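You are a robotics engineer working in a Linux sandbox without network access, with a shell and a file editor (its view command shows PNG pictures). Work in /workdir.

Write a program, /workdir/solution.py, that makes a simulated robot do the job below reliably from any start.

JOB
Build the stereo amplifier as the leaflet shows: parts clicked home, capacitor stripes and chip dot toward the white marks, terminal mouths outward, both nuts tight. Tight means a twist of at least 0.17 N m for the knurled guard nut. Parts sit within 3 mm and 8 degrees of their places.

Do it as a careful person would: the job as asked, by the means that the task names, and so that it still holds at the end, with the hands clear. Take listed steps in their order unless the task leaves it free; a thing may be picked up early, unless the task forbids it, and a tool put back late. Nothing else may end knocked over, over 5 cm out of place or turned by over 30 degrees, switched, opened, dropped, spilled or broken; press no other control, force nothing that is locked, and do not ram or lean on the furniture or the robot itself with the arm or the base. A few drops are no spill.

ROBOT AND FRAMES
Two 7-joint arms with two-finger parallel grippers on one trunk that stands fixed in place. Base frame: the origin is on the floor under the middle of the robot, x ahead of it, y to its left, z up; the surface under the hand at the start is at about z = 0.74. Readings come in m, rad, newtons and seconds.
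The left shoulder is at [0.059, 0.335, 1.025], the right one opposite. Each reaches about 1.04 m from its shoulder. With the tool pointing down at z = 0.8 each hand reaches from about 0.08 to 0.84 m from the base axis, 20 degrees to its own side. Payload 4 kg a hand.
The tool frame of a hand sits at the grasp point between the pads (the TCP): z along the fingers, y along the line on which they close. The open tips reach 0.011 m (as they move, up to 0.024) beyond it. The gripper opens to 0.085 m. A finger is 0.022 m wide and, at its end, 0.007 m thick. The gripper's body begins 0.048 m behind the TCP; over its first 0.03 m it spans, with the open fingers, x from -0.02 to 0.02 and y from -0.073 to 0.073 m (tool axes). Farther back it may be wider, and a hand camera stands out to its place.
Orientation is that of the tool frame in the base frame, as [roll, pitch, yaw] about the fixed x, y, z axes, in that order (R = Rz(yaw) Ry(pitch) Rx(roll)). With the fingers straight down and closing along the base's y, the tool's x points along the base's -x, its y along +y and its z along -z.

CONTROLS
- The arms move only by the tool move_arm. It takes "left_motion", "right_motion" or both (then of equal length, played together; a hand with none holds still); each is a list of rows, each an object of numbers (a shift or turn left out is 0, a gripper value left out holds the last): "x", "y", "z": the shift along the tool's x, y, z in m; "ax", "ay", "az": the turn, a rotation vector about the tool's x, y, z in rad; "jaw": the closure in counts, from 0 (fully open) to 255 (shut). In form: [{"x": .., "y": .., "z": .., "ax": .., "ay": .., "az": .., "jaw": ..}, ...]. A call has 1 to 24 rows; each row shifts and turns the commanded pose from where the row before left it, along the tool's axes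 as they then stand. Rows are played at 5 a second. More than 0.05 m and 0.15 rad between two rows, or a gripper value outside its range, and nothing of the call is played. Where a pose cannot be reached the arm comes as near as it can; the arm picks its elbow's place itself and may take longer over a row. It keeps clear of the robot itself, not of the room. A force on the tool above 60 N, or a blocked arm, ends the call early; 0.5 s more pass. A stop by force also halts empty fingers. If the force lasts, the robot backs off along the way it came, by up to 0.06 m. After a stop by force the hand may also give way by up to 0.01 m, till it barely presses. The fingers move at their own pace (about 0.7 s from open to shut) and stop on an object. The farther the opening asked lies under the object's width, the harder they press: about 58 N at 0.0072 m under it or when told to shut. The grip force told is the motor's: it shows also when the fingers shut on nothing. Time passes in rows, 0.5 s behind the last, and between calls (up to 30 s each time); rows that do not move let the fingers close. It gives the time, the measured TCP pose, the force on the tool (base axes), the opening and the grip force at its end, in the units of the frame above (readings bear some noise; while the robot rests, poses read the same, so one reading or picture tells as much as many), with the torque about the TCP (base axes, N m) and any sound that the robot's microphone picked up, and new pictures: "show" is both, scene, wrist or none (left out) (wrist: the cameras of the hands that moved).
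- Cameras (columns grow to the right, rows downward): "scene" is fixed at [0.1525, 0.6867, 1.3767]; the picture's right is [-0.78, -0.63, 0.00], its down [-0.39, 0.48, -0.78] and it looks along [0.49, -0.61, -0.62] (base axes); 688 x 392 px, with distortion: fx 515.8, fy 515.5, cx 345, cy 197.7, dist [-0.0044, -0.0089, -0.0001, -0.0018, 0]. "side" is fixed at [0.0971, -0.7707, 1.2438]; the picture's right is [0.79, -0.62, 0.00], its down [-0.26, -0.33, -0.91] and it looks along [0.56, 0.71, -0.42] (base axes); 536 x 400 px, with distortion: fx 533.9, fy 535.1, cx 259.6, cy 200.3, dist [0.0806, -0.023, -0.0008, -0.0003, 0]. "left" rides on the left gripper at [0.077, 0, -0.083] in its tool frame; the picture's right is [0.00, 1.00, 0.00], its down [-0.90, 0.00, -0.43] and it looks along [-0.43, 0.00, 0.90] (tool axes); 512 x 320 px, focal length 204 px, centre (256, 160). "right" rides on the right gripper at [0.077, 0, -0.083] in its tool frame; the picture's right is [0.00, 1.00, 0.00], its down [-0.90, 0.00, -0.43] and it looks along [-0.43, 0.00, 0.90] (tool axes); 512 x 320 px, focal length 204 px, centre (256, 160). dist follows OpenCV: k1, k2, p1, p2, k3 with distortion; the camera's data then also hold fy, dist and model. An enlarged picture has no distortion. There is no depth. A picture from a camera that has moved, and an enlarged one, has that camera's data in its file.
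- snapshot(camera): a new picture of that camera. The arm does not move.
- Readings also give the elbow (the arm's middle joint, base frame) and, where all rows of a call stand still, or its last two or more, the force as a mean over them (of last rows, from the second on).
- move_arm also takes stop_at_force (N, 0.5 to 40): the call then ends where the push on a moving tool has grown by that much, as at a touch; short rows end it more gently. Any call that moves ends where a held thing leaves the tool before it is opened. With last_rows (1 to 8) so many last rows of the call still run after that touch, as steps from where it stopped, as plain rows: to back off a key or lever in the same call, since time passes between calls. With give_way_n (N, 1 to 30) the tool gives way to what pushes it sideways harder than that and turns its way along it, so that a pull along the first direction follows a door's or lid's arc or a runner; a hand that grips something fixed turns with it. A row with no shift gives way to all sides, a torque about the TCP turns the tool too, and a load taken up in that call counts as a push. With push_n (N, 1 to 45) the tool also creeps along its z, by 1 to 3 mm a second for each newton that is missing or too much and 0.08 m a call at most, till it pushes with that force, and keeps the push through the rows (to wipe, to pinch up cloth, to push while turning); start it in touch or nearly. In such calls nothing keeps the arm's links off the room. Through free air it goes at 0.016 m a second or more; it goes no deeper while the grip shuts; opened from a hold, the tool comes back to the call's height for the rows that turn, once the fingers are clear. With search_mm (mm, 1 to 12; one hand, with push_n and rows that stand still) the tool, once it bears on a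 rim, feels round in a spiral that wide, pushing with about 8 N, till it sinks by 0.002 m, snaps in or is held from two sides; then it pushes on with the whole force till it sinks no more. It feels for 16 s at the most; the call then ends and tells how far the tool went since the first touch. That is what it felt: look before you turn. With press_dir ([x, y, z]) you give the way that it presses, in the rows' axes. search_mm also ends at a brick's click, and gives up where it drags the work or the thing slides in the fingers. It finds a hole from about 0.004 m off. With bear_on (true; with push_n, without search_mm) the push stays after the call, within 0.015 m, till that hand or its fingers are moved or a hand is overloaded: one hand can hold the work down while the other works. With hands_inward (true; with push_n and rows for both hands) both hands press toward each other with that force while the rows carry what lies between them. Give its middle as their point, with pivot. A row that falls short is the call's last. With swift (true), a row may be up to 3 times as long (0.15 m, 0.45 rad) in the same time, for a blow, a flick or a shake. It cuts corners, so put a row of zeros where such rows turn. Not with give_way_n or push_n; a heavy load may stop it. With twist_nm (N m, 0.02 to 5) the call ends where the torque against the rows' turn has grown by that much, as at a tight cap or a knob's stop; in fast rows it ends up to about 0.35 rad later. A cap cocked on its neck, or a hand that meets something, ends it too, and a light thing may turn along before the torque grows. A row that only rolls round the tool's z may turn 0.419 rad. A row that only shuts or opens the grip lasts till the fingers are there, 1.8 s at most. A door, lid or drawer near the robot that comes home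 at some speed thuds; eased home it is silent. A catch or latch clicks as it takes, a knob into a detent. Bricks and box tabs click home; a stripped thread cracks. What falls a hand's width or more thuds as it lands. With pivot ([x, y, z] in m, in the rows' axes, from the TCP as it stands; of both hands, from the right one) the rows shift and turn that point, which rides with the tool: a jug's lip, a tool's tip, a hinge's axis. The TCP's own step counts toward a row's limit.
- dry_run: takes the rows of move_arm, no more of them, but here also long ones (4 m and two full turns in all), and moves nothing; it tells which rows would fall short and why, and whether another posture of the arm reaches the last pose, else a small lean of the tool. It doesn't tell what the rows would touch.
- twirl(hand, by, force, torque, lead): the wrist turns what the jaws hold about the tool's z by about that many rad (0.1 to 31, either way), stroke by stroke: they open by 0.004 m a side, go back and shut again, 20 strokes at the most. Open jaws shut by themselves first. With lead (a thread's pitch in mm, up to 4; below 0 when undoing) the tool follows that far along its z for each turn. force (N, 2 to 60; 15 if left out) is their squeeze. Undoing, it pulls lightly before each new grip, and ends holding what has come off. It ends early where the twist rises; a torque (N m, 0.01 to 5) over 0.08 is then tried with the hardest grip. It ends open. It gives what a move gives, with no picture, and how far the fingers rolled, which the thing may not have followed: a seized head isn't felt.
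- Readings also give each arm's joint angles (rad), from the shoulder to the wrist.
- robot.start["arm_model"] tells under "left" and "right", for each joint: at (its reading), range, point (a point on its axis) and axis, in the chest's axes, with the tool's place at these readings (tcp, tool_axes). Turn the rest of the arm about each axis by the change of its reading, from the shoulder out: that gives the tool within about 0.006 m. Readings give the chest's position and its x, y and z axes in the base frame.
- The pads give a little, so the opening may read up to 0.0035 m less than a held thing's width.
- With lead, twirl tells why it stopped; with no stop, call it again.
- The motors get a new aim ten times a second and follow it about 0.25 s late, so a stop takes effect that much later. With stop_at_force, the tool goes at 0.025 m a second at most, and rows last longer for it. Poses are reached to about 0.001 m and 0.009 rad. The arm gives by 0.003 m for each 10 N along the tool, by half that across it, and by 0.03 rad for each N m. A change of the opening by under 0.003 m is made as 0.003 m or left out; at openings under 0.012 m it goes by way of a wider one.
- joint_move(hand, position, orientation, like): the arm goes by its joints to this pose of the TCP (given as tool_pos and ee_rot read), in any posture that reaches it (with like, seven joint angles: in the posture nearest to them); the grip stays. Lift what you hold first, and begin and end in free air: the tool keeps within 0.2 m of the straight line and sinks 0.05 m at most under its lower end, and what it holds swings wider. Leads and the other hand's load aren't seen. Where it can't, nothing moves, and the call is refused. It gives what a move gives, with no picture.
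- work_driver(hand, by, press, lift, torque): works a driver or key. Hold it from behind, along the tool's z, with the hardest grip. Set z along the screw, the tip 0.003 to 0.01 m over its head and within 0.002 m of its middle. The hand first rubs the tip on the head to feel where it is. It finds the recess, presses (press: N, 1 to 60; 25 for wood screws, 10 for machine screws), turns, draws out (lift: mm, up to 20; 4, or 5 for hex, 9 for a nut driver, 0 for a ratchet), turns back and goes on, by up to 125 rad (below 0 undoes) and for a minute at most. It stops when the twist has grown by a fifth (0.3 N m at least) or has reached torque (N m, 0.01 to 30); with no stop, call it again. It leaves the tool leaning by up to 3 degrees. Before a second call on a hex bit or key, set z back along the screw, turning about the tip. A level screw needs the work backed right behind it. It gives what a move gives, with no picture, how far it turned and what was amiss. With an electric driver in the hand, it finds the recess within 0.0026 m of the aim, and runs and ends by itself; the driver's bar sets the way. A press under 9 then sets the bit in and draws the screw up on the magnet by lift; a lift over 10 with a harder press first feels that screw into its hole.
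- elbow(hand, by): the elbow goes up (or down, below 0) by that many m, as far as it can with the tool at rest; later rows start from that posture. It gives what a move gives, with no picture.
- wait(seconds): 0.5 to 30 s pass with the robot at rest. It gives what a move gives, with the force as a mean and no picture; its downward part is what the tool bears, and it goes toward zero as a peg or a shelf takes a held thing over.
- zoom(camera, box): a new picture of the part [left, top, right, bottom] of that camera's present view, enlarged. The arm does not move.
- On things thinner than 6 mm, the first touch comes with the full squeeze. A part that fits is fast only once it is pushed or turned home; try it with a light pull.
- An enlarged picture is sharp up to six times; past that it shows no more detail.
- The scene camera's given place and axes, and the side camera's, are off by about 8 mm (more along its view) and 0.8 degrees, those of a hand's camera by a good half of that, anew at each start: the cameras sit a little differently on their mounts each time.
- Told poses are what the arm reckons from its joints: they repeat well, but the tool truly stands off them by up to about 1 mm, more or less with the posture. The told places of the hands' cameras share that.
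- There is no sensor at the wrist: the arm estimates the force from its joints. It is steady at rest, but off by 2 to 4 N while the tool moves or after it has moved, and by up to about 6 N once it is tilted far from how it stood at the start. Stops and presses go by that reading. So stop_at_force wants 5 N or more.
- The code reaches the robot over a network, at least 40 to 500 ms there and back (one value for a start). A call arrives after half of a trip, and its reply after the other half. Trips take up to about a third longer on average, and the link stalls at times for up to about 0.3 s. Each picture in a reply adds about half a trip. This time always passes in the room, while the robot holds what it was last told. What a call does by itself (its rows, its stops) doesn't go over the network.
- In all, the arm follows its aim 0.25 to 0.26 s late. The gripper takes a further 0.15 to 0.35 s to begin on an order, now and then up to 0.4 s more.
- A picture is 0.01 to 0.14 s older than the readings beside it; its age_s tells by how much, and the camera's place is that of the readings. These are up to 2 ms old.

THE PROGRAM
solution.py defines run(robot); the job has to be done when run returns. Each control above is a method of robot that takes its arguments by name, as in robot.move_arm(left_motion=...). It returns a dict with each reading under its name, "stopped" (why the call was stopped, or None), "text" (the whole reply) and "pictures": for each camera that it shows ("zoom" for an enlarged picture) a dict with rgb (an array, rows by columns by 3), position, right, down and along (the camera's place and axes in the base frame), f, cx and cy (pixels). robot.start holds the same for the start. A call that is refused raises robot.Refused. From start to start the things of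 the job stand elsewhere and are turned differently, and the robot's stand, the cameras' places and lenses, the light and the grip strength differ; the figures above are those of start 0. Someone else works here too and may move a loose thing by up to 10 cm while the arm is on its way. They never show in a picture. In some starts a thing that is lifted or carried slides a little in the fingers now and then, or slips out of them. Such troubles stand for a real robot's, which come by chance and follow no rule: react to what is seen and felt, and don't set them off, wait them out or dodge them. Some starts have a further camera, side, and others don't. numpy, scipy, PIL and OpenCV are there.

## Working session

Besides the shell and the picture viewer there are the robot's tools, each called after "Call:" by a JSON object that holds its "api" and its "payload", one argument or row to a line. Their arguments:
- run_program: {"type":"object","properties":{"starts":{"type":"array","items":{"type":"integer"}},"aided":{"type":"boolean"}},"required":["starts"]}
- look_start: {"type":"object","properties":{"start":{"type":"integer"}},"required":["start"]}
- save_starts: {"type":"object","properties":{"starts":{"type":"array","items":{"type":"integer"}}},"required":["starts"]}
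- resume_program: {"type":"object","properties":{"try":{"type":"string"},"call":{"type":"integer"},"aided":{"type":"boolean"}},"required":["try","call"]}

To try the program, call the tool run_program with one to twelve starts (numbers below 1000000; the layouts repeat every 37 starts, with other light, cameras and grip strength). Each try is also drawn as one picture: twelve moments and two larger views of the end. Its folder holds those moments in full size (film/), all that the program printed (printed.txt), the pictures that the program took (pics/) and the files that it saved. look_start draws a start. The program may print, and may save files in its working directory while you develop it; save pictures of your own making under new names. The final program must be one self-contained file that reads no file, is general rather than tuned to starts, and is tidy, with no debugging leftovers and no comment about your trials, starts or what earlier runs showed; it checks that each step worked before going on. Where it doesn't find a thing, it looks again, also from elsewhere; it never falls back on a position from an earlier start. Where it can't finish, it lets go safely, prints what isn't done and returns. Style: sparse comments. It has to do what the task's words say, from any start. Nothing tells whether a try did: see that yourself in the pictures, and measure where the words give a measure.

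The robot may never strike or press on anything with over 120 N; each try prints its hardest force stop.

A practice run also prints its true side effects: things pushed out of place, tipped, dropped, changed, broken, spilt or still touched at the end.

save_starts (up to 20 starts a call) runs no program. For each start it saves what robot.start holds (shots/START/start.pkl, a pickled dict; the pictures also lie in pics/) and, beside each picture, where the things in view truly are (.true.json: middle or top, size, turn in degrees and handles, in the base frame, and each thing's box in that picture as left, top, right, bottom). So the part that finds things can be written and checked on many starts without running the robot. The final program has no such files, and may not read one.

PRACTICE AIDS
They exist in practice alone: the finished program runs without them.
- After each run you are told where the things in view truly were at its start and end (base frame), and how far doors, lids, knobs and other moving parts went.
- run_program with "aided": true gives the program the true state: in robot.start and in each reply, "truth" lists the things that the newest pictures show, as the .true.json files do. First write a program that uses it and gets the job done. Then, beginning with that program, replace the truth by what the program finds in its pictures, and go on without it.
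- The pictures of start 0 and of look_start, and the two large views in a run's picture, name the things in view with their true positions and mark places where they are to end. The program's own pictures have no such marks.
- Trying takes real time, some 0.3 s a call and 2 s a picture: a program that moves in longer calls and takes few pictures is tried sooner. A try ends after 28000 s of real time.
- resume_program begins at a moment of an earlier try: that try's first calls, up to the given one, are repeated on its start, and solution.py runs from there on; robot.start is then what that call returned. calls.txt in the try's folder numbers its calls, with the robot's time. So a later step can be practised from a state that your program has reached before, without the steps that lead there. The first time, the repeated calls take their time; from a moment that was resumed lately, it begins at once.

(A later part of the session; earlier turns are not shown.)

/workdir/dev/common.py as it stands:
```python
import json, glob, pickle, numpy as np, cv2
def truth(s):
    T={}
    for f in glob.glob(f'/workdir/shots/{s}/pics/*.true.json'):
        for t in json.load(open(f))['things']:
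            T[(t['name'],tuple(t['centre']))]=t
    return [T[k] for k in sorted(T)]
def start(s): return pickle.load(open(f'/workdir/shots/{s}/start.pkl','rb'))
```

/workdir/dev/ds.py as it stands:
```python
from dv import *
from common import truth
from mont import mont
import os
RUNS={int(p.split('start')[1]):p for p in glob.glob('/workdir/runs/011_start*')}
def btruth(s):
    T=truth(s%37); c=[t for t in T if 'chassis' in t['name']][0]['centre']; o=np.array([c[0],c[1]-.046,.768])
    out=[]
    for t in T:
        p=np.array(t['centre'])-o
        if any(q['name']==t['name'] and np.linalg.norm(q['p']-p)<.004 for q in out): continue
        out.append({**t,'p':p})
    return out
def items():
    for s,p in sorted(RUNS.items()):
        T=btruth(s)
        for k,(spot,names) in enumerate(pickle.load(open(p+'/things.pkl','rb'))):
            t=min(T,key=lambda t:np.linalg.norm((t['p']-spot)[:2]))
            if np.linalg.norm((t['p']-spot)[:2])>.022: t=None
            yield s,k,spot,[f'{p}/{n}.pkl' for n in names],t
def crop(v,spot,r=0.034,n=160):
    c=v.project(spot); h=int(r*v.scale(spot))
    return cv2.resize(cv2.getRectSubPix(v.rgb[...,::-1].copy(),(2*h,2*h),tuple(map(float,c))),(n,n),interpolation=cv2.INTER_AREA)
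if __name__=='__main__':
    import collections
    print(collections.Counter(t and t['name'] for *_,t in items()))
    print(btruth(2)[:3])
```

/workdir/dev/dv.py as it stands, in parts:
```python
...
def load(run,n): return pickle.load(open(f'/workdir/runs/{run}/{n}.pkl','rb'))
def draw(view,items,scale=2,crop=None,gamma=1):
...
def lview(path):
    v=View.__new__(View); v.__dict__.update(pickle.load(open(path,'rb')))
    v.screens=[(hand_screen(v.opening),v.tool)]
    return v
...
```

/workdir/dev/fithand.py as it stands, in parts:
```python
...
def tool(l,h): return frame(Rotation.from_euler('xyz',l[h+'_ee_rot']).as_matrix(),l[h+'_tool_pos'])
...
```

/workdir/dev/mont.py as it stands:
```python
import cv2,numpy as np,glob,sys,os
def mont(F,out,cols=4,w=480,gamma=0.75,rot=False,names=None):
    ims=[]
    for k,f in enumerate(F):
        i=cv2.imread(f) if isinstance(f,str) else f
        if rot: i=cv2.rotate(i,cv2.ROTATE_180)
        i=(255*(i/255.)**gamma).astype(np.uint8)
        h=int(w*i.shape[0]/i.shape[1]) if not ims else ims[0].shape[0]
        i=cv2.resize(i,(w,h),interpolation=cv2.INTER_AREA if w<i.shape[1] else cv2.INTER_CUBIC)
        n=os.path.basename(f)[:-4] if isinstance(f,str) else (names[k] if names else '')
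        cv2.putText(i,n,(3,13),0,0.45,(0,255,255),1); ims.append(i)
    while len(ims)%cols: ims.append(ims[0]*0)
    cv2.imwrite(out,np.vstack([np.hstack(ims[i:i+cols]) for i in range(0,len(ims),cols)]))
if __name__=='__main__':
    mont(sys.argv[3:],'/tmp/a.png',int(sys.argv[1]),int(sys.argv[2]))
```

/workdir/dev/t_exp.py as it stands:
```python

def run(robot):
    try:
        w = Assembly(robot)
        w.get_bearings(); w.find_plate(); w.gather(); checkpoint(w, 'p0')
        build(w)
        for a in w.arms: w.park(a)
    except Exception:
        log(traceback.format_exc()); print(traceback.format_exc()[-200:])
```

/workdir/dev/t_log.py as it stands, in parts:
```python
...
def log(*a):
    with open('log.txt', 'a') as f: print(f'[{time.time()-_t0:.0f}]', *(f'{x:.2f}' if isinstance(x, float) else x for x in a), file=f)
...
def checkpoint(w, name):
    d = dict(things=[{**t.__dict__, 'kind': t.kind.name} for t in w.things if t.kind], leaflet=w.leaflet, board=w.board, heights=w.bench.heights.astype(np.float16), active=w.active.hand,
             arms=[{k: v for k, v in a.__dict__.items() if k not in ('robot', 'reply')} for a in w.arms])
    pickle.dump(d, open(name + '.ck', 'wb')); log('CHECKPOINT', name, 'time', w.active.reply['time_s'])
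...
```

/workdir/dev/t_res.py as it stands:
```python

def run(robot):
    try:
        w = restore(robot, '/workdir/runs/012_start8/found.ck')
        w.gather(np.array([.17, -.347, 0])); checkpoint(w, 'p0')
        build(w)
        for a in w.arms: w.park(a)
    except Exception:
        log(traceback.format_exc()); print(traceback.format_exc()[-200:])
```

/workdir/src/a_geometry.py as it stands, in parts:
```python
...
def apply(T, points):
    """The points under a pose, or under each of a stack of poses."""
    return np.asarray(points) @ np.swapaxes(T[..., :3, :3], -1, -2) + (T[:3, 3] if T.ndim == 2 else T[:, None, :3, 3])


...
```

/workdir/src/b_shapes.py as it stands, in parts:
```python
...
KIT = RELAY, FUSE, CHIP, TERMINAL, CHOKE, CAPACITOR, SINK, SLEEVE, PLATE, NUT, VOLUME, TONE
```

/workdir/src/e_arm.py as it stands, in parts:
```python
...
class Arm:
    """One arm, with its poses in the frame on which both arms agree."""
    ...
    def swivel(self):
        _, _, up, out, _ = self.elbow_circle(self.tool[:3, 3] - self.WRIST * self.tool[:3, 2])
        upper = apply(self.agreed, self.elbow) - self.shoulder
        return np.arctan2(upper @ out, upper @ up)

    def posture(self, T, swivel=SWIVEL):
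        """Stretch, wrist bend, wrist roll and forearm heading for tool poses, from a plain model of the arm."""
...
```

```bash
cd /workdir; cat > dev/lg.sh <<'E'
#!/bin/bash
# lg.sh RUN [egrep pattern to keep]
grep -v -E '^\[[0-9]+\] (cal|sv|mount|exam|CHECKPOINT) ' /workdir/runs/$1/log.txt | grep -E "${2:-.}" | sed -E 's/^\[[0-9]+\] //; s/ +/ /g; s/\[ /[/g; s/ \]/]/g; s/(sight|hand|seated)_//' | cut -c1-${3:-170}
E
chmod +x dev/lg.sh; dev/lg.sh 013_start8 | grep -v -E '^(grip|board|put|  ?push 2 |.push 2 |sight|down False)' | sed 's/{} //' | head -190
```

```text
search ['tone knob'] [0.2 -0.3 0.]
== PLAN relay left 0 0 1.72 True [5.5 290.9 -12.2] [0. 1. 2.]
hand 001 0.89 85.30 [-0.3 0.1 0.8] [0. 0.4 0.1] 15.60
hand 002 0.74 -32.70 [0.3 0.3 -0.1] [0.1 -0.9 -0.1] 15.60
touch [0.3 -0.2 1.4] rim 3.80 [-0.1 -1.2 1.6] stopped in row 3 (left hand): touch
 push 14 [-0.9 0.5 34.7] F [0.6 -2.2 11.4] 
 push 25 [-0.9 0.6 34.5] F [-0.2 -2. 23.4] 
pushed False [0.1 -0.1 1.3]
seated 001 0.90 -32.64 [-0.4 0.1 1.6] [-0.7 1.2 -1.]
press left [0.5 -0.5 2.7]
 push 20 [0.4 0.8 43.5] F [-0.4 -0.4 16.7] 
 push 33 [-0. 0.7 42.6] F [-1.7 0.6 30.8] heard: snap
pressed True [-0.3 -0.7 1.7]
== PLAN fuse left 50 -40 10.32 True [89.5 377.5 -17.] [0. 85. 4.]
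down True 1.86 [0.9 -0.8 -2.5] [-2.6 0.2 4.]
hand 003 0.88 5.68 [-0.5 0.2 1.2] [0.1 3.9 -0.1] 18.90
hand 004 0.66 -33.29 [0.3 -0. 0.6] [-0.2 1.2 0.1] 18.90
touch [-0.2 -0.3 3.5] rim 8.00 [-1.4 -1.9 1.9] stopped in row 4 (left hand): touch
 push 14 [-26.5 84.2 33.2] F [-2.1 -2.5 12.3] 
 push 25 [-29. 84.3 31.] F [-3.9 -1.9 23.] 
pushed False [-2.6 -0.3 1.7]
seated 002 0.83 -52.06 [-0.3 0.1 2.9] [-4.3 -11.6 0.8]
press left [0.5 0.9 4.5]
 push 20 [0.7 86.1 48.3] F [-0.8 2.3 16.9] 
 push 33 [0.7 85.8 46.7] F [0. 2.4 31.2] 
 push 45 [2.3 85.9 42.5] F [3.8 1.2 42.2] heard: snap
pressed True [0.4 0.2 -1.1]
== PLAN chip left 0 0 2.23 True [12.5 388.3 -14.5] [48. 0. 2.]
SHORT left 15 0.00 0.47 left hand would fall short: row 9, 10, 11, 12, 13, 14, 15 (row 9: joint 7 at its end (1 is at the shoulder); short by 0.008 m and 0.105 rad; anoth
SHORT left 15 0.00 0.47 left hand would fall short: row 10, 11, 12, 13, 14, 15 (row 10: joint 7 at its end (1 is at the shoulder); short by 0.023 m and 0.314 rad; another
SHORT left 15 0.00 0.47 left hand would fall short: row 10, 11, 12, 13, 14, 15 (row 10: joint 7 at its end (1 is at the shoulder); short by 0.02 m and 0.244 rad; another 
SHORT left 19 0.00 0.34 left hand would fall short: row 11, 12, 13, 14, 15, 16, 17, 18, 19 (row 11: joint 5, 7 at its end (1 is at the shoulder); short by 0.021 m and 0.2
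SHORT left 19 0.00 0.34 left hand would fall short: row 11, 12, 13, 14, 15, 16, 17, 18, 19 (row 11: joint 5, 7 at its end (1 is at the shoulder); short by 0.024 m and 0.2
SHORT left 18 0.00 0.34 left hand would fall short: row 10, 11, 12, 13, 14, 15, 16, 17, 18 (row 10: joint 5, 7 at its end (1 is at the shoulder); short by 0.011 m and 0.0
hand 005 0.84 95.25 [0.1 0.1 0.4] [-0.1 2.1 -0.] 15.90
SHORT left 19 0.00 0.36 left hand would fall short: row 11, 12, 13, 14, 15, 16, 17, 18, 19 (row 11: joint 5, 7 at its end (1 is at the shoulder); short by 0.021 m and 0.2
SHORT left 19 0.00 0.36 left hand would fall short: row 11, 12, 13, 14, 15, 16, 17, 18, 19 (row 11: joint 5, 7 at its end (1 is at the shoulder); short by 0.023 m and 0.2
SHORT left 18 0.00 0.36 left hand would fall short: row 10, 11, 12, 13, 14, 15, 16, 17, 18 (row 10: joint 5, 7 at its end (1 is at the shoulder); short by 0.01 m and 0.08
hand 006 0.36 -8.29 [0.2 -0.2 0.1] [-0. -5.9 -0.1] 15.90
touch [-0.6 1.2 6.5] rim 3.80 [-0.3 -0.6 1.2] stopped in row 3 (left hand): touch
 push 22 {'search_mm': 3} [48. 2.2 37.1] F [0. -1. 9.5] the left tool went since the first touch: [0.0009, -0.0004, -0.0022] | stopped in row 6 (left hand): it sank and b
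searched [0.7 0.5 4.6]
 push 14 [48.2 1.8 36.8] F [-0.1 -0.7 11.3] 
 push 25 [47.6 1.9 36.4] F [-0.9 -0. 23.4] 
pushed False [0.6 0.3 4.4]
hand 007 0.63 67.42 [0.6 0. 0.9] [-0. -0.3 0.] 15.90
touch [0.2 -0.4 4.1] rim 3.80 [-0.5 -0.2 1.5] stopped in row 3 (left hand): touch
 push 22 {'search_mm': 3} [46.8 1.3 36.8] F [0.6 -1.6 9.] the left tool went since the first touch: [-0.001, 0.0005, -0.0004]
searched [-0.3 -0. 3.7]
 push 14 [46.7 1.4 36.5] F [0.9 3.5 11.6] 
 push 25 [47.1 1.8 35.3] F [0.3 5. 22.6] heard: snap
pushed True [-0.1 0.5 2.1]
seated 003 0.87 87.91 [-0.1 0.1 0.6] [0.4 0.2 -0.2]
== PLAN terminal right 0 0 1.79 False [128.8 -100.7 -12.2] [-205.8 96.6 -21.2]
SHORT left 13 0.00 0.82 left hand would fall short: row 10, 11, 12, 13 (row 10: joint 6, 7 at its end (1 is at the shoulder); short by 0.013 m and 0.07 rad; another postu
SHORT left 13 0.00 0.82 left hand would fall short: row 10, 11, 12, 13 (row 10: joint 6, 7 at its end (1 is at the shoulder); short by 0.013 m and 0.07 rad; another postu
SHORT left 13 0.00 0.82 left hand would fall short: row 10, 11, 12, 13 (row 10: joint 6, 7 at its end (1 is at the shoulder); short by 0.011 m and 0.052 rad; another post
down True 1.27 [3.2 -2. -0.8] [0.1 0.5 1.8]
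hand 008 0.82 55.99 [-1.8 -0.1 0.4] [0.1 0.5 0.1] 18.00
hand 009 0.74 27.59 [-0.8 -0.1 0.5] [0.1 0. 0.] 18.00
== PLAN terminal right 50 -40 4.67 True [-199.1 91.4 -20.9] [0. -89.4 2.]
down True 1.46 [0.4 -0.6 -1.] [1.7 0.7 1.5]
hand 010 0.79 79.50 [0. -0.1 0.3] [0.2 -0.5 -0.2] 20.10
hand 011 0.67 27.42 [-0.1 -0.1 0.1] [0. -1.2 -0.] 20.10
touch [0.5 0.7 1.9] rim 3.80 [-0.3 2.5 1.3] stopped in row 3 (right hand): touch
 push 14 [-0.3 -107.2 34.] F [-0.4 2. 10.5] 
 push 25 [-0.5 -107.2 32.6] F [-1.7 0.9 23.4] heard: snap
pushed True [0.4 0.8 0.5]
seated 004 0.80 35.15 [-0.1 -0.1 0.7] [0.9 -0. 0.4]
== PLAN terminal right 24 -30 2.75 False [181.9 -98.5 -15.7] [-203.1 98.2 -18.2]
hand 012 0.86 -10.08 [-0.7 -0.1 0.] [0. 4.9 0.1] 18.00
hand 013 0.90 78.97 [-0.4 -0.1 0.3] [0. -1.6 0.1] 18.00
== PLAN terminal right 60 -30 4.35 True [-199.5 90.6 -17.4] [-50. -89.4 2.]
hand 014 0.77 32.11 [-0.6 -0.3 0.6] [-0.1 0.3 0.1] 14.10
hand 015 0.69 -8.92 [-0.1 -0. 0.2] [0. -0.3 0.3] 14.10
touch [0.7 1.2 2.6] rim 3.80 [-0.1 3.9 -0.7] stopped in row 3 (right hand): touch
 push 14 [-37.3 -90. 36.9] F [1.8 4.2 11.6] 
 push 25 [-37.3 -89.7 35.9] F [2.5 4.8 21.8] heard: snap
pushed True [0.4 1.4 1.4]
seated 005 0.71 -111.06 [0.2 0.2 0.5] [0.3 -0.1 0.5]
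== PLAN choke left 0 0 2.01 True [-151.7 271.9 -21.2] [0. 43. 2.]
hand 016 0.84 23.70 [-0.2 0. 0.3] [0. -1.4 -0.] 16.80
hand 017 0.85 19.82 [-0.1 0. -0.1] [0. 3.4 -0.] 16.80
touch [0.1 -0.2 1.8] rim 3.80 [-0.5 -1.6 1.1] stopped in row 3 (left hand): touch
 push 14 [-0.5 42. 32.6] F [-2. -0.6 12.3] 
 push 25 [-1. 42.1 31.2] F [-3.4 0.1 23.1] heard: snap
pushed True [-0.4 -0.3 0.1]
seated 006 0.85 24.36 [-0.5 -0. 1.7] [0.6 1. 0.5]
== PLAN choke left 0 0 1.84 True [-62.1 459.7 -21.8] [0. -41. 2.]
hand 018 0.87 35.85 [0.1 0. 1.4] [-0. -0.6 0.1] 16.80
hand 019 0.87 25.21 [-0.1 0. 0.6] [-0.1 1.8 0.1] 16.80
touch [-0. -0.1 2.] rim 3.80 [0.4 -0.6 1.] stopped in row 3 (left hand): touch
 push 14 [-0.4 -41.7 35.6] F [-0.1 -0.5 11.2] 
 push 25 [-0.6 -41.8 34.1] F [-1.9 0. 23.4] heard: snap
pushed True [-0. -0.4 0.]
seated 007 0.92 32.09 [-0.4 -0.1 2.] [0.5 -1.9 0.4]
== PLAN capacitor left 0 0 2.00 False [83.4 454. -17.5] [-211.1 102.5 -16.6]
SHORT left 19 1.19 0.44 left hand would fall short: row 16, 17, 18, 19 (row 16: joint 7 at its end (1 is at the shoulder); short by 0.029 m and 0.244 rad; another posture
SHORT left 16 1.44 0.44 left hand would fall short: row 14, 15, 16 (row 14: joint 7 at its end (1 is at the shoulder); short by 0.01 m and 0.087 rad; another posture of t
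SHORT left 16 1.36 0.44 left hand would fall short: row 14, 15, 16 (row 14: joint 7 at its end (1 is at the shoulder); short by 0.006 m and 0.052 rad; another posture of 
hand 020 0.81 103.79 [-0. 0.2 0.8] [0. -0. -0.3] 21.90
hand 021 0.74 95.34 [-0.2 0.1 0.4] [0. -0. -0.] 21.90
== PLAN capacitor right 60 -30 4.36 True [-198.9 89.8 -17.7] [48. 61. 2.]
SHORT left 16 1.18 0.76 left hand would fall short: row 13, 14, 15, 16 (row 13: joint 6, 7 at its end (1 is at the shoulder); short by 0.014 m and 0.105 rad; another post
SHORT left 16 1.24 0.76 left hand would fall short: row 13, 14, 15, 16 (row 13: joint 6, 7 at its end (1 is at the shoulder); short by 0.016 m and 0.105 rad; another post
SHORT left 16 1.29 0.76 left hand would fall short: row 13, 14, 15, 16 (row 13: joint 6, 7 at its end (1 is at the shoulder); short by 0.02 m and 0.105 rad; another postu
down True 2.38 [0.6 -2.3 -0.3] [2. 3.9 0.9]
hand 022 0.80 57.65 [-0.8 -0.1 1.] [0.1 4.4 -0.1] 21.90
hand 023 0.55 10.66 [0. 0. 0.1] [0.1 0.7 -0.2] 21.90
touch [-0.1 1.1 1.9] rim 3.80 [-0.3 0.8 2.] stopped in row 3 (right hand): touch
 push 14 [47.2 44.8 42.7] F [-0.8 -0.2 10.2] 
 push 25 [46.9 46. 41.1] F [-0.5 2.4 22.1] heard: snap
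pushed True [-0.4 2.1 -0.6]
seated 008 0.67 71.76 [-0.1 -0.8 -0.2] [-5.6 -0.3 2.7]
== PLAN capacitor left 0 0 2.00 False [89.3 296.1 -9.5] [-211.1 102.5 -16.6]
hand 024 0.86 116.08 [0.2 0.1 0.4] [-0.2 1. -0.4] 21.90
hand 025 0.74 90.72 [-0.2 0.1 0.3] [-0.2 -0.5 0.] 21.90
== PLAN capacitor right 60 -30 4.18 True [-199.2 90.2 -17.8] [48. -61. 2.]
SHORT left 16 1.21 0.88 left hand would fall short: row 13, 14, 15, 16 (row 13: joint 6, 7 at its end (1 is at the shoulder); short by 0.014 m and 0.105 rad; another post
SHORT left 16 1.26 0.88 left hand would fall short: row 13, 14, 15, 16 (row 13: joint 6, 7 at its end (1 is at the shoulder); short by 0.015 m and 0.105 rad; another post
SHORT left 16 1.31 0.88 left hand would fall short: row 13, 14, 15, 16 (row 13: joint 6, 7 at its end (1 is at the shoulder); short by 0.019 m and 0.105 rad; another post
down True 1.48 [0.3 -0.9 0.] [1.7 0.5 -1.9]
hand 026 0.82 54.94 [-0.2 -0.3 0.3] [-0.1 3.6 0.3] 21.90
hand 027 0.49 -8.50 [-0.1 0.1 0.] [0. -0.2 0.1] 21.90
touch [0.6 1.1 2.1] rim 3.80 [0.1 0.7 -0.2] stopped in row 3 (right hand): touch
 push 14 [47.7 -74.9 35.1] F [0. 1.3 11.4] 
 push 25 [47.2 -74.5 33.8] F [0.4 1.5 22.5] heard: snap
pushed True [-0.1 1.4 0.1]
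seated 009 0.65 49.34 [-0.1 -0.4 -0.2] [-4.5 -0.1 2.7]
== PLAN heat sink left 10 10 1.80 True [169.9 439.9 -18.1] [48. 0. 14.3]
hand 028 0.80 113.57 [-1. 0.1 1.3] [-0.1 -0.4 0.] 30.00
hand 029 0.49 6.03 [-1. 0.1 2.] [0.1 1.4 -0.2] 30.00
touch [0.4 -0.2 1.4] rim 11.70 [-0.1 -1.2 1.1] stopped in row 5 (left hand): touch
 push 14 [48.6 2.4 53.7] F [-1. -0.7 11.4] 
 push 25 [48.4 2.6 53.7] F [-1.1 -0.7 23.4] 
pushed False [0.5 -0.2 1.4]
seated 010 0.85 125.99 [0.3 -0.1 0.1] [-0.2 0.6 0.3]
press left [0.3 -0.4 1.]
 push 20 [47.9 -0.1 61.3] F [0.1 -1.4 16.1] 
 push 33 [47.2 0.1 61.4] F [0.2 -1.6 30.5] 
 push 45 [46.9 0.3 61.4] F [0.2 -1.9 43.5] 
pressed False [-0. -0.2 1.1]
== PLAN sleeve left 10 10 2.43 True [-181.4 -291.7 -5.6] [48. 97. 41.3]
hand 030 0.73 -41.93 [0.4 0.1 0.6] [0. -0. 0.] 12.90
hand 031 0.73 -33.20 [-0. 0. 0.1] [-0.1 0.2 -0.] 12.30
touch [-0.4 -0.6 13.4] rim 59.00 [-0.8 -2.1 -0.5] stopped in row 15 (left hand): touch
pushed False [-0.4 -0.6 13.4]
seated 011 0.86 19.44 [0.1 0.1 -1.] [-0.3 -0.3 -0.]
== PLAN sleeve right 0 0 2.25 True [-25.8 -359.9 -5.9] [48. -97. 0.]
SHORT left 14 0.00 1.61 left hand would fall short: row 2, 3, 4, 7, 9, 11, 13 (row 2: joint 7 at its end (1 is at the shoulder); short by 0.039 m and 0.07 rad; another po
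SHORT left 15 0.00 1.61 left hand would fall short: row 1, 2, 3, 4, 5, 6, 13, 14, 15 (row 1: joint 7 at its end (1 is at the shoulder); short by 0.016 m and 0.035 rad; an
SHORT left 15 0.00 1.61 left hand would fall short: row 1, 2, 3, 4, 5 (row 1: joint 7 at its end (1 is at the shoulder); short by 0.011 m and 0.035 rad; another posture o
hand 032 0.91 8.57 [0. -0.1 -0.3] [0.5 -0.3 -0.] 12.90
hand 033 0.64 -44.59 [-0.3 -0.1 0.3] [0. -0. -0.] 12.90
touch [-0.9 0.1 57.] rim 59.00 [-0.3 2. -0.2] stopped in row 4 (right hand): touch
 push 10 {'search_mm': 3} [46.8 -97.5 52.2] F [3.5 2.2 2.9] the right tool went since the first touch: [0.0003, 0.0, -0.0324] | stopped in row 6 (right hand): it sank and
searched [-2.3 -0.7 0.2]
pushed False [-2.3 -0.7 0.2]
seated 012 0.91 37.90 [0.2 0.4 2.2] [-0.3 -0.1 0.1]
== PLAN guard plate left 10 10 2.44 True [136.1 45.9 -4.7] [48. 0. 42.]
hand 034 0.88 77.73 [-0.3 0. 0.5] [-0.1 0.8 0.3] 45.90
hand 035 0.87 86.53 [-0.2 0.1 -0.2] [-0. -0.3 -0.2] 45.90
touch [0.3 -0.3 1.1] rim 17.00 [-0.5 -1. 0.8] stopped in row 6 (left hand): touch
pushed False [0.3 -0.3 1.1]
seated 013 0.89 137.32 [0.4 -1.2 2.6] [-0.1 0.5 -0.]
== PLAN nut left 0 0 3.86 True [-35.5 -180.9 -12.4] [48. 97. 47.]
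SHORT left 20 0.70 0.69 left hand would fall short: row 8, 9, 10, 11, 12, 13, 14, 15, 16, 17, 18 (row 8: joint 5, 7 at its end (1 is at the shoulder); short by 0.011 m an
SHORT left 17 0.66 0.69 left hand would fall short: row 9, 10, 11, 12, 13, 14, 15, 16, 17 (row 9: joint 5, 7 at its end (1 is at the shoulder); short by 0.009 m and 0.087
SHORT left 20 0.66 0.69 left hand would fall short: row 11, 12, 13, 14, 15, 16, 17, 18, 19, 20 (row 11: joint 5, 7 at its end (1 is at the shoulder); short by 0.039 m and
hand 036 0.70 16.14 [-0.6 0.1 -0.] [0. 2.7 -0.] 20.40
hand 037 0.60 6.17 [-0.1 0.1 0.1] [0. 0.1 -0.] 20.40
touch [0.8 -0.6 4.5] rim 12.00 [0.7 -1.4 -1.6] stopped in row 4 (left hand): touch
pushed False [0.8 -0.6 4.5]
 push 6 [47.3 97.4 79.2] F [0.7 -0.9 4.5] 
twirl [0.4 -0.6 3.7] [-0.6 -0.8 1.2] 2.68 None fingers rolled: 14.661 | strokes: 6
twirl [0.9 -1.8 2.7] [-0.3 -0.7 0.9] 2.67 None fingers rolled: 15.708 | strokes: 6
twirl [1.4 -1.6 1.7] [-1.1 -1.2 0.3] 0.46 the twist at the wrist rose to the torque asked for fingers rolled: 7.645 | strokes: 5 | stopped: the twist at the wrist rose to
seated 014 0.76 33.80 [0. -0. -0.1] [-0.3 -0.1 0.4]
== PLAN nut right 0 0 3.03 True [110.6 -169.2 -12.2] [48. -97. 47.]
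SHORT left 14 0.00 0.82 left hand would fall short: row 11, 12, 13, 14 (row 11: joint 6, 7 at its end (1 is at the shoulder); short by 0.024 m and 0.175 rad; another post
SHORT left 14 0.00 0.82 left hand would fall short: row 11, 12, 13, 14 (row 11: joint 6, 7 at its end (1 is at the shoulder); short by 0.02 m and 0.122 rad; another postu
SHORT left 14 0.00 0.82 left hand would fall short: row 11, 12, 13, 14 (row 11: joint 6, 7 at its end (1 is at the shoulder); short by 0.015 m and 0.07 rad; another postu
GONE the nut isn't where it was [111.3 -167.9 60.3] 28.50
search ['nut'] [0.1 -0.2 -0.]
== PLAN nut right 0 0 3.03 True [24.4 -176.6 -13.4] [48. -97. 47.]
hand 038 0.72 21.33 [-0.9 -0.2 -0.3] [-0.1 2.1 -0.] 21.60
GONE the part slipped out [28.9 -164.9 102.3] 10.80
search ['nut'] [0. -0.2 0.1]
== PLAN nut left 60 -30 6.09 False [-6.9 -164.1 -13.5] [-198.5 83.9 -17.3]
SHORT left 12 0.92 0.13 left hand would fall short: row 7, 8, 9, 10, 11, 12 (row 7: joint 5, 7 at its end (1 is at the shoulder); short by 0.044 m and 0.14 rad; another p
```

```bash
cd /workdir
dev/lg.sh 013_start8 | grep -v -E '^(grip|board|put|  ?push 2 |.push 2 |sight|down False)' | sed 's/{} //' | tail -n +191 | grep -v SHORT; grep -E 'search_mm' runs/013_start8/log.txt | cut -d'|' -f2- | sort | uniq -c; grep twirl runs/013_start8/log.txt | tail -1 | cut -c1-400; grep -E 'CHECKPOINT' runs/013_start8/log.txt | awk '{printf "%s %s %s; ", $1,$3,$5}'
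```

```text
down True 1.19 [2.7 0.4 0.3] [-2.1 -2. 3.8]
hand 039 0.73 28.93 [-0.1 0.1 0.8] [0. -0.7 0.] 20.40
hand 040 0.76 35.34 [-0.3 0.1 0.6] [-0. 1.6 -0.] 20.40
== PLAN nut right -30 60 5.06 False [-199.8 90.1 -17.7] [-200. 90. -28.]
down True 1.59 [-2.4 0.1 0.] [1.9 0.1 1.7]
hand 041 0.70 18.65 [-0.3 -0.2 0.7] [-0. -0.2 -0.] 20.40
hand 042 0.78 22.74 [-0.1 0. 0.6] [-0. -4. 0.] 20.40
== PLAN nut right 0 0 3.03 True [-200.2 90.8 -20.5] [48. -97. 47.]
hand 043 0.81 24.96 [-0.7 -0.2 0.2] [0. 1.3 0.] 20.40
hand 044 0.82 24.06 [-0.6 -0.1 -0.5] [0. -1. -0.] 20.40
touch [-0.1 -0.1 10.4] rim 12.00 [-0.2 0.8 0.5] stopped in row 4 (right hand): touch
pushed False [-0.1 -0.1 10.4]
 push 6 [47. -96.7 77.8] F [-0.1 1.2 2.6] 
twirl [-1.6 -1.4 0.8] [1. 1.1 0.8] -2.98 None fingers rolled: 17.104 | strokes: 6
twirl [-1.2 -0.9 -1.2] [1.9 0.4 1.2] -2.85 None fingers rolled: 15.533 | strokes: 6
twirl [-1.4 -1.2 -1.5] [1.7 1. -0.] -1.13 the twist at the wrist rose to the torque asked for fingers rolled: 5.166 | strokes: 5 | stopped: the twist at the wrist rose to
seated 015 0.79 21.36 [-0. -0.1 -0.1] [-2.1 -1.3 -0.4]
== PLAN volume knob left 0 0 2.21 True [-208.5 -101.3 -20.1] [-50. -31. 7.]
down True 1.79 [0.8 -0.1 0.9] [-2. -2. 1.6]
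hand 045 0.63 59.14 [-0.5 0.1 2.1] [0.1 0.3 0.] 28.80
hand 046 0.79 87.72 [-1. 0.2 1.3] [-0.1 -1.4 -0.] 28.80
touch [1.3 -0. 4.2] rim 10.00 [1.7 -1.9 -1.6] stopped in row 5 (left hand): touch
 push 14 [-50.3 -31.5 32.8] F [5. -4. 7.] 
 push 25 [-50.6 -31.5 32.3] F [4.7 -2.7 21.8] 
pushed False [1.3 0. -3.]
seated 016 0.78 90.43 [0.8 0.1 -2.5] [0.2 -0.4 0.1]
press left [-0.1 -0. -0.2]
 push 20 [-50.4 -31. 48.9] F [-0.3 -0.6 16.9] 
 push 33 [-50.1 -30.6 47.8] F [0.8 -0.5 30.7] heard: snap
pressed True [0.4 -0. -1.4]
== PLAN tone knob right 0 0 2.30 True [-87.5 -237.9 -10.3] [-50. 75. 7.]
hand 047 0.65 30.89 [-0.3 -0.1 -0.1] [0. -5.3 0.] 20.40
hand 048 0.51 15.40 [-0.2 -0. -0.] [-0. 0.2 0.] 20.40
touch [-0.3 -0.2 10.4] rim 10.00 [0.8 0.8 -0.4] stopped in row 4 (right hand): touch
 push 22 {'search_mm': 3} [-51.4 74.3 32.9] F [0.6 0.3 8.] the right tool went since the first touch: [-0.0016, -0.0001, -0.0109] | heard: snap | stopped in row 6 (right 
searched [-2.1 -0.1 -0.4]
pushed True [-2.1 -0.1 -0.4]
seated 017 0.76 42.19 [-0. -0.4 -1.] [-0. -0.1 0.6]
== PLAN tone knob right -26 60 5.72 False [167.6 -345.8 -17.2] [-200. -100. -28.]
down True 1.72 [0.3 1.1 0.1] [-0.6 3.4 3.1]
hand 049 0.75 48.30 [-0.6 -0.1 0.7] [-0. 0.9 -0.] 20.70
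hand 050 0.84 58.00 [-0.9 -0.1 0.9] [-0.1 -0.2 -0.1] 20.70
== PLAN tone knob left 0 0 2.30 True [-200.1 -100.1 -17.6] [-50. 25. 7.]
down True 2.05 [1.3 1. -2.3] [-0.5 -0.8 -0.1]
hand 051 0.76 46.03 [0.1 0.1 1.] [-0. 0.1 0.] 20.70
hand 052 0.47 16.89 [0.3 0. -0.1] [0. -0.1 -0.] 20.70
touch [0.5 -0.5 0.1] rim 10.00 [0.3 -0.7 0.7] stopped in row 5 (left hand): touch
 push 14 [-50. 24. 34.] F [0.1 0.6 12.5] 
 push 25 [-49.9 24.2 33.] F [0.9 0.4 23.2] heard: snap
pushed True [0.7 -0.5 -1.2]
seated 018 0.61 36.78 [0.2 0. -0.8] [0.6 0.9 -0.6]
      1  heard: snap | stopped in row 6 (right hand): it sank and bears again, or is held from two sides; the commanded pose is now the measured one
      1  stopped in row 6 (left hand): it sank and bears again, or is held from two sides; the commanded pose is now the measured one
      1  stopped in row 6 (right hand): it sank and bears again, or is held from two sides; the commanded pose is now the measured one
      1 [759]   push 22 {'search_mm': 3} [46.8  1.3 36.8] F [ 0.6 -1.6  9. ] the left tool went since the first touch: [-0.001, 0.0005, -0.0004]
[2815] twirl [-1.4 -1.2 -1.5] [ 1.7  1.  -0. ] -1.13 the twist at the wrist rose to the torque asked for fingers rolled: 5.166 | strokes: 5 | stopped: the twist at the wrist rose to the torque asked for
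[388] p0 504.60; [471] p1 560.20; [574] p2 622.90; [789] p3 719.40; [902] p4 806.30; [1007] p5 879.80; [1063] p6 920.90; [1123] p7 962.00; [1224] p8 1042.60; [1334] p9 1131.40; [1429] p10 1195.50; [1494] p11 1242.40; [1572] p12 1294.00; [1623] p13 1329.60; [2045] p14 1558.60; [2820] p15 1927.10; [2935] p16 1987.80; [3030] p17 2033.70; [3155] p18 2113.70; 
```

```bash
cd /workdir; python3 -c "
import cv2
i=cv2.imread('runs/013_start8/film.png'); cv2.imwrite('/tmp/a.png', i[600:,:640])"
```

```text
(no output)
```

View /tmp/a.png

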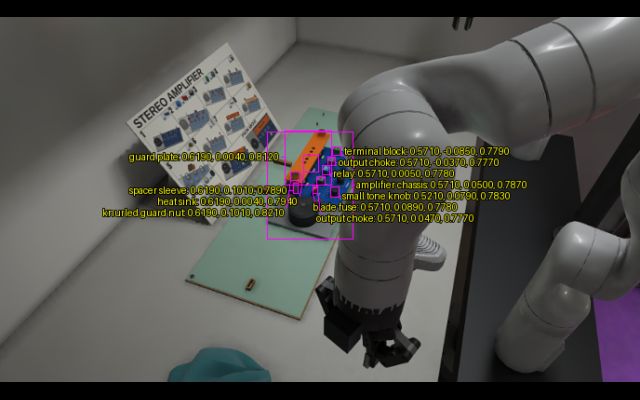

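```bash
cd /workdir/dev; cat > q.py <<'E'
from ds import *
from common import start
np.set_printoptions(precision=2,suppress=True,linewidth=200)
R='/workdir/runs/013_start8/'
print([j['range'] for j in start(8)['arm_model']['left']['joints']] if 'joints' in start(8)['arm_model']['left'] else start(8)['arm_model']['left']['range'])
for n in (0,1,2,3,5,8,11,12,14,16):
    d=pickle.load(open(R+f'p{n}.ck','rb')); out=[]
    for s in d['arms']:
        a=Arm.__new__(Arm); a.__dict__.update(s); out+=[a.joints,'sw %.2f'%a.swivel(),np.array(a.posture(a.tool,a.swivel()))[1:]]
    print(n,*out)
K={k.name:k for k in KIT}; ims=[]
for n in (5,6,7,28,29,30,31,4):
    v=lview(R+f'hand_{n:03d}.pkl'); k=K[v.name]; T=v.tool@v.held
    ims.append(draw(v,[(k.shape,T)],2,(apply(T,k.shape.middle),.016+k.shape.radius*.7),.7))
mont(ims,'/tmp/a.png',4,300,1)
E
python3 q.py
```

```text
[[-3.05433, 3.05433], [-2.19911, 2.19911], [-3.05433, 3.05433], [0.03491, 2.53073], [-3.05433, 3.05433], [-2.04204, 2.04204], [-3.05433, 3.05433]]
0 [-0.36  0.16  0.4   1.84 -0.07  1.15  2.72] sw -0.07 [1.15 2.7 ] [ 0.12  1.11  0.6   0.78 -0.55  1.36 -1.53] sw -0.52 [ 1.36 -1.55]
1 [ 0.93  0.97  0.81  1.17 -0.68  1.26 -0.94] sw -0.64 [ 1.26 -0.97] [-0.77  0.16 -0.08  1.83  0.01  1.15  2.63] sw 0.02 [1.15 2.61]
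2 [-0.05  1.06 -1.1   1.31 -2.21 -1.31  0.77] sw 0.93 [ 1.32 -2.38] [-0.77  0.16 -0.08  1.83  0.01  1.15  2.63] sw 0.02 [1.15 2.61]
3 [ 0.25  1.13 -0.9   0.9  -2.31 -1.41  0.64] sw 0.82 [ 1.43 -2.5 ] [-0.77  0.16 -0.08  1.83  0.01  1.15  2.63] sw 0.02 [1.15 2.61]
5 [-1.09  0.19 -0.46  1.82 -3.05 -1.16 -0.6 ] sw 0.11 [1.16 2.52] [ 0.46  1.1   0.3   0.79 -0.41  1.78 -0.23] sw -0.25 [ 1.79 -0.25]
8 [-1.56  0.33 -1.12  1.81 -2.83 -1.2  -0.86] sw 0.37 [1.2  2.26] [ 0.51  0.92  0.34  1.26 -1.03  1.05 -1.33] sw -0.25 [ 1.04 -1.36]
11 [-0.2   1.43 -1.83  1.3  -1.64 -1.68  3.05] sw 1.73 [ 1.7 -0.1] [-0.44  0.15  0.3   1.84 -0.05  1.16  2.71] sw -0.05 [1.15 2.69]
12 [-1.65  0.42 -1.3   1.8  -2.71 -1.25 -0.98] sw 0.51 [1.25 2.14] [ 0.5   0.84  0.21  1.16 -0.17  1.13  1.28] sw -0.14 [1.13 1.26]
14 [-0.02  1.01 -0.97  1.09 -2.39 -1.36  0.49] sw 0.82 [ 1.38 -2.67] [-0.41  0.15  0.35  1.85 -0.06  1.15  2.72] sw -0.06 [1.15 2.69]
16 [ 0.17  1.18 -1.29  1.22 -2.04 -1.47  1.84] sw 1.15 [ 1.49 -1.31] [-1.45  0.28 -0.94  1.8   0.24  1.19  2.37] sw 0.28 [1.19 2.35]
```

View /tmp/a.png

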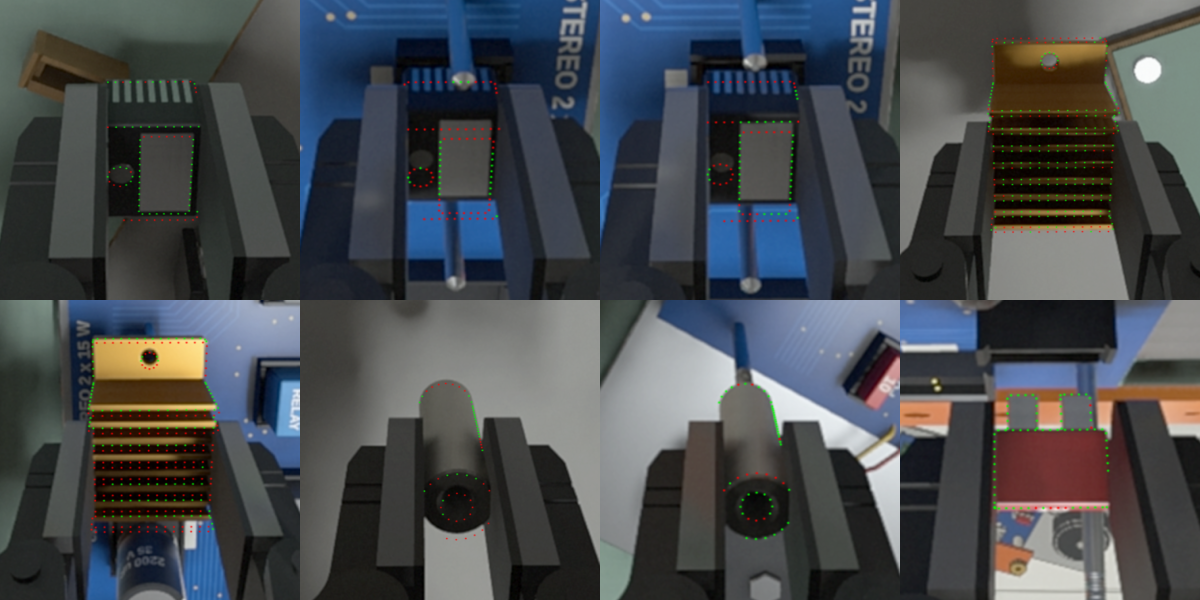

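```bash
cd /workdir
for f in /tmp/b.png /tmp/c.png /tmp/d.png; do python3 -c "import cv2,sys; print('$f',cv2.imread('$f').shape)"; done; ls runs | head -8; ls runs/001*/pics runs/002*/pics 2>/dev/null | grep png | tr '\n' ' ' | cut -c1-900
```

```text
/tmp/b.png (384, 1536, 3)
/tmp/c.png (800, 1500, 3)
/tmp/d.png (256, 1536, 3)
003_start0
004_start0
005_start10
005_start8
006_start10
007_start3
007_start36
008_start22
```

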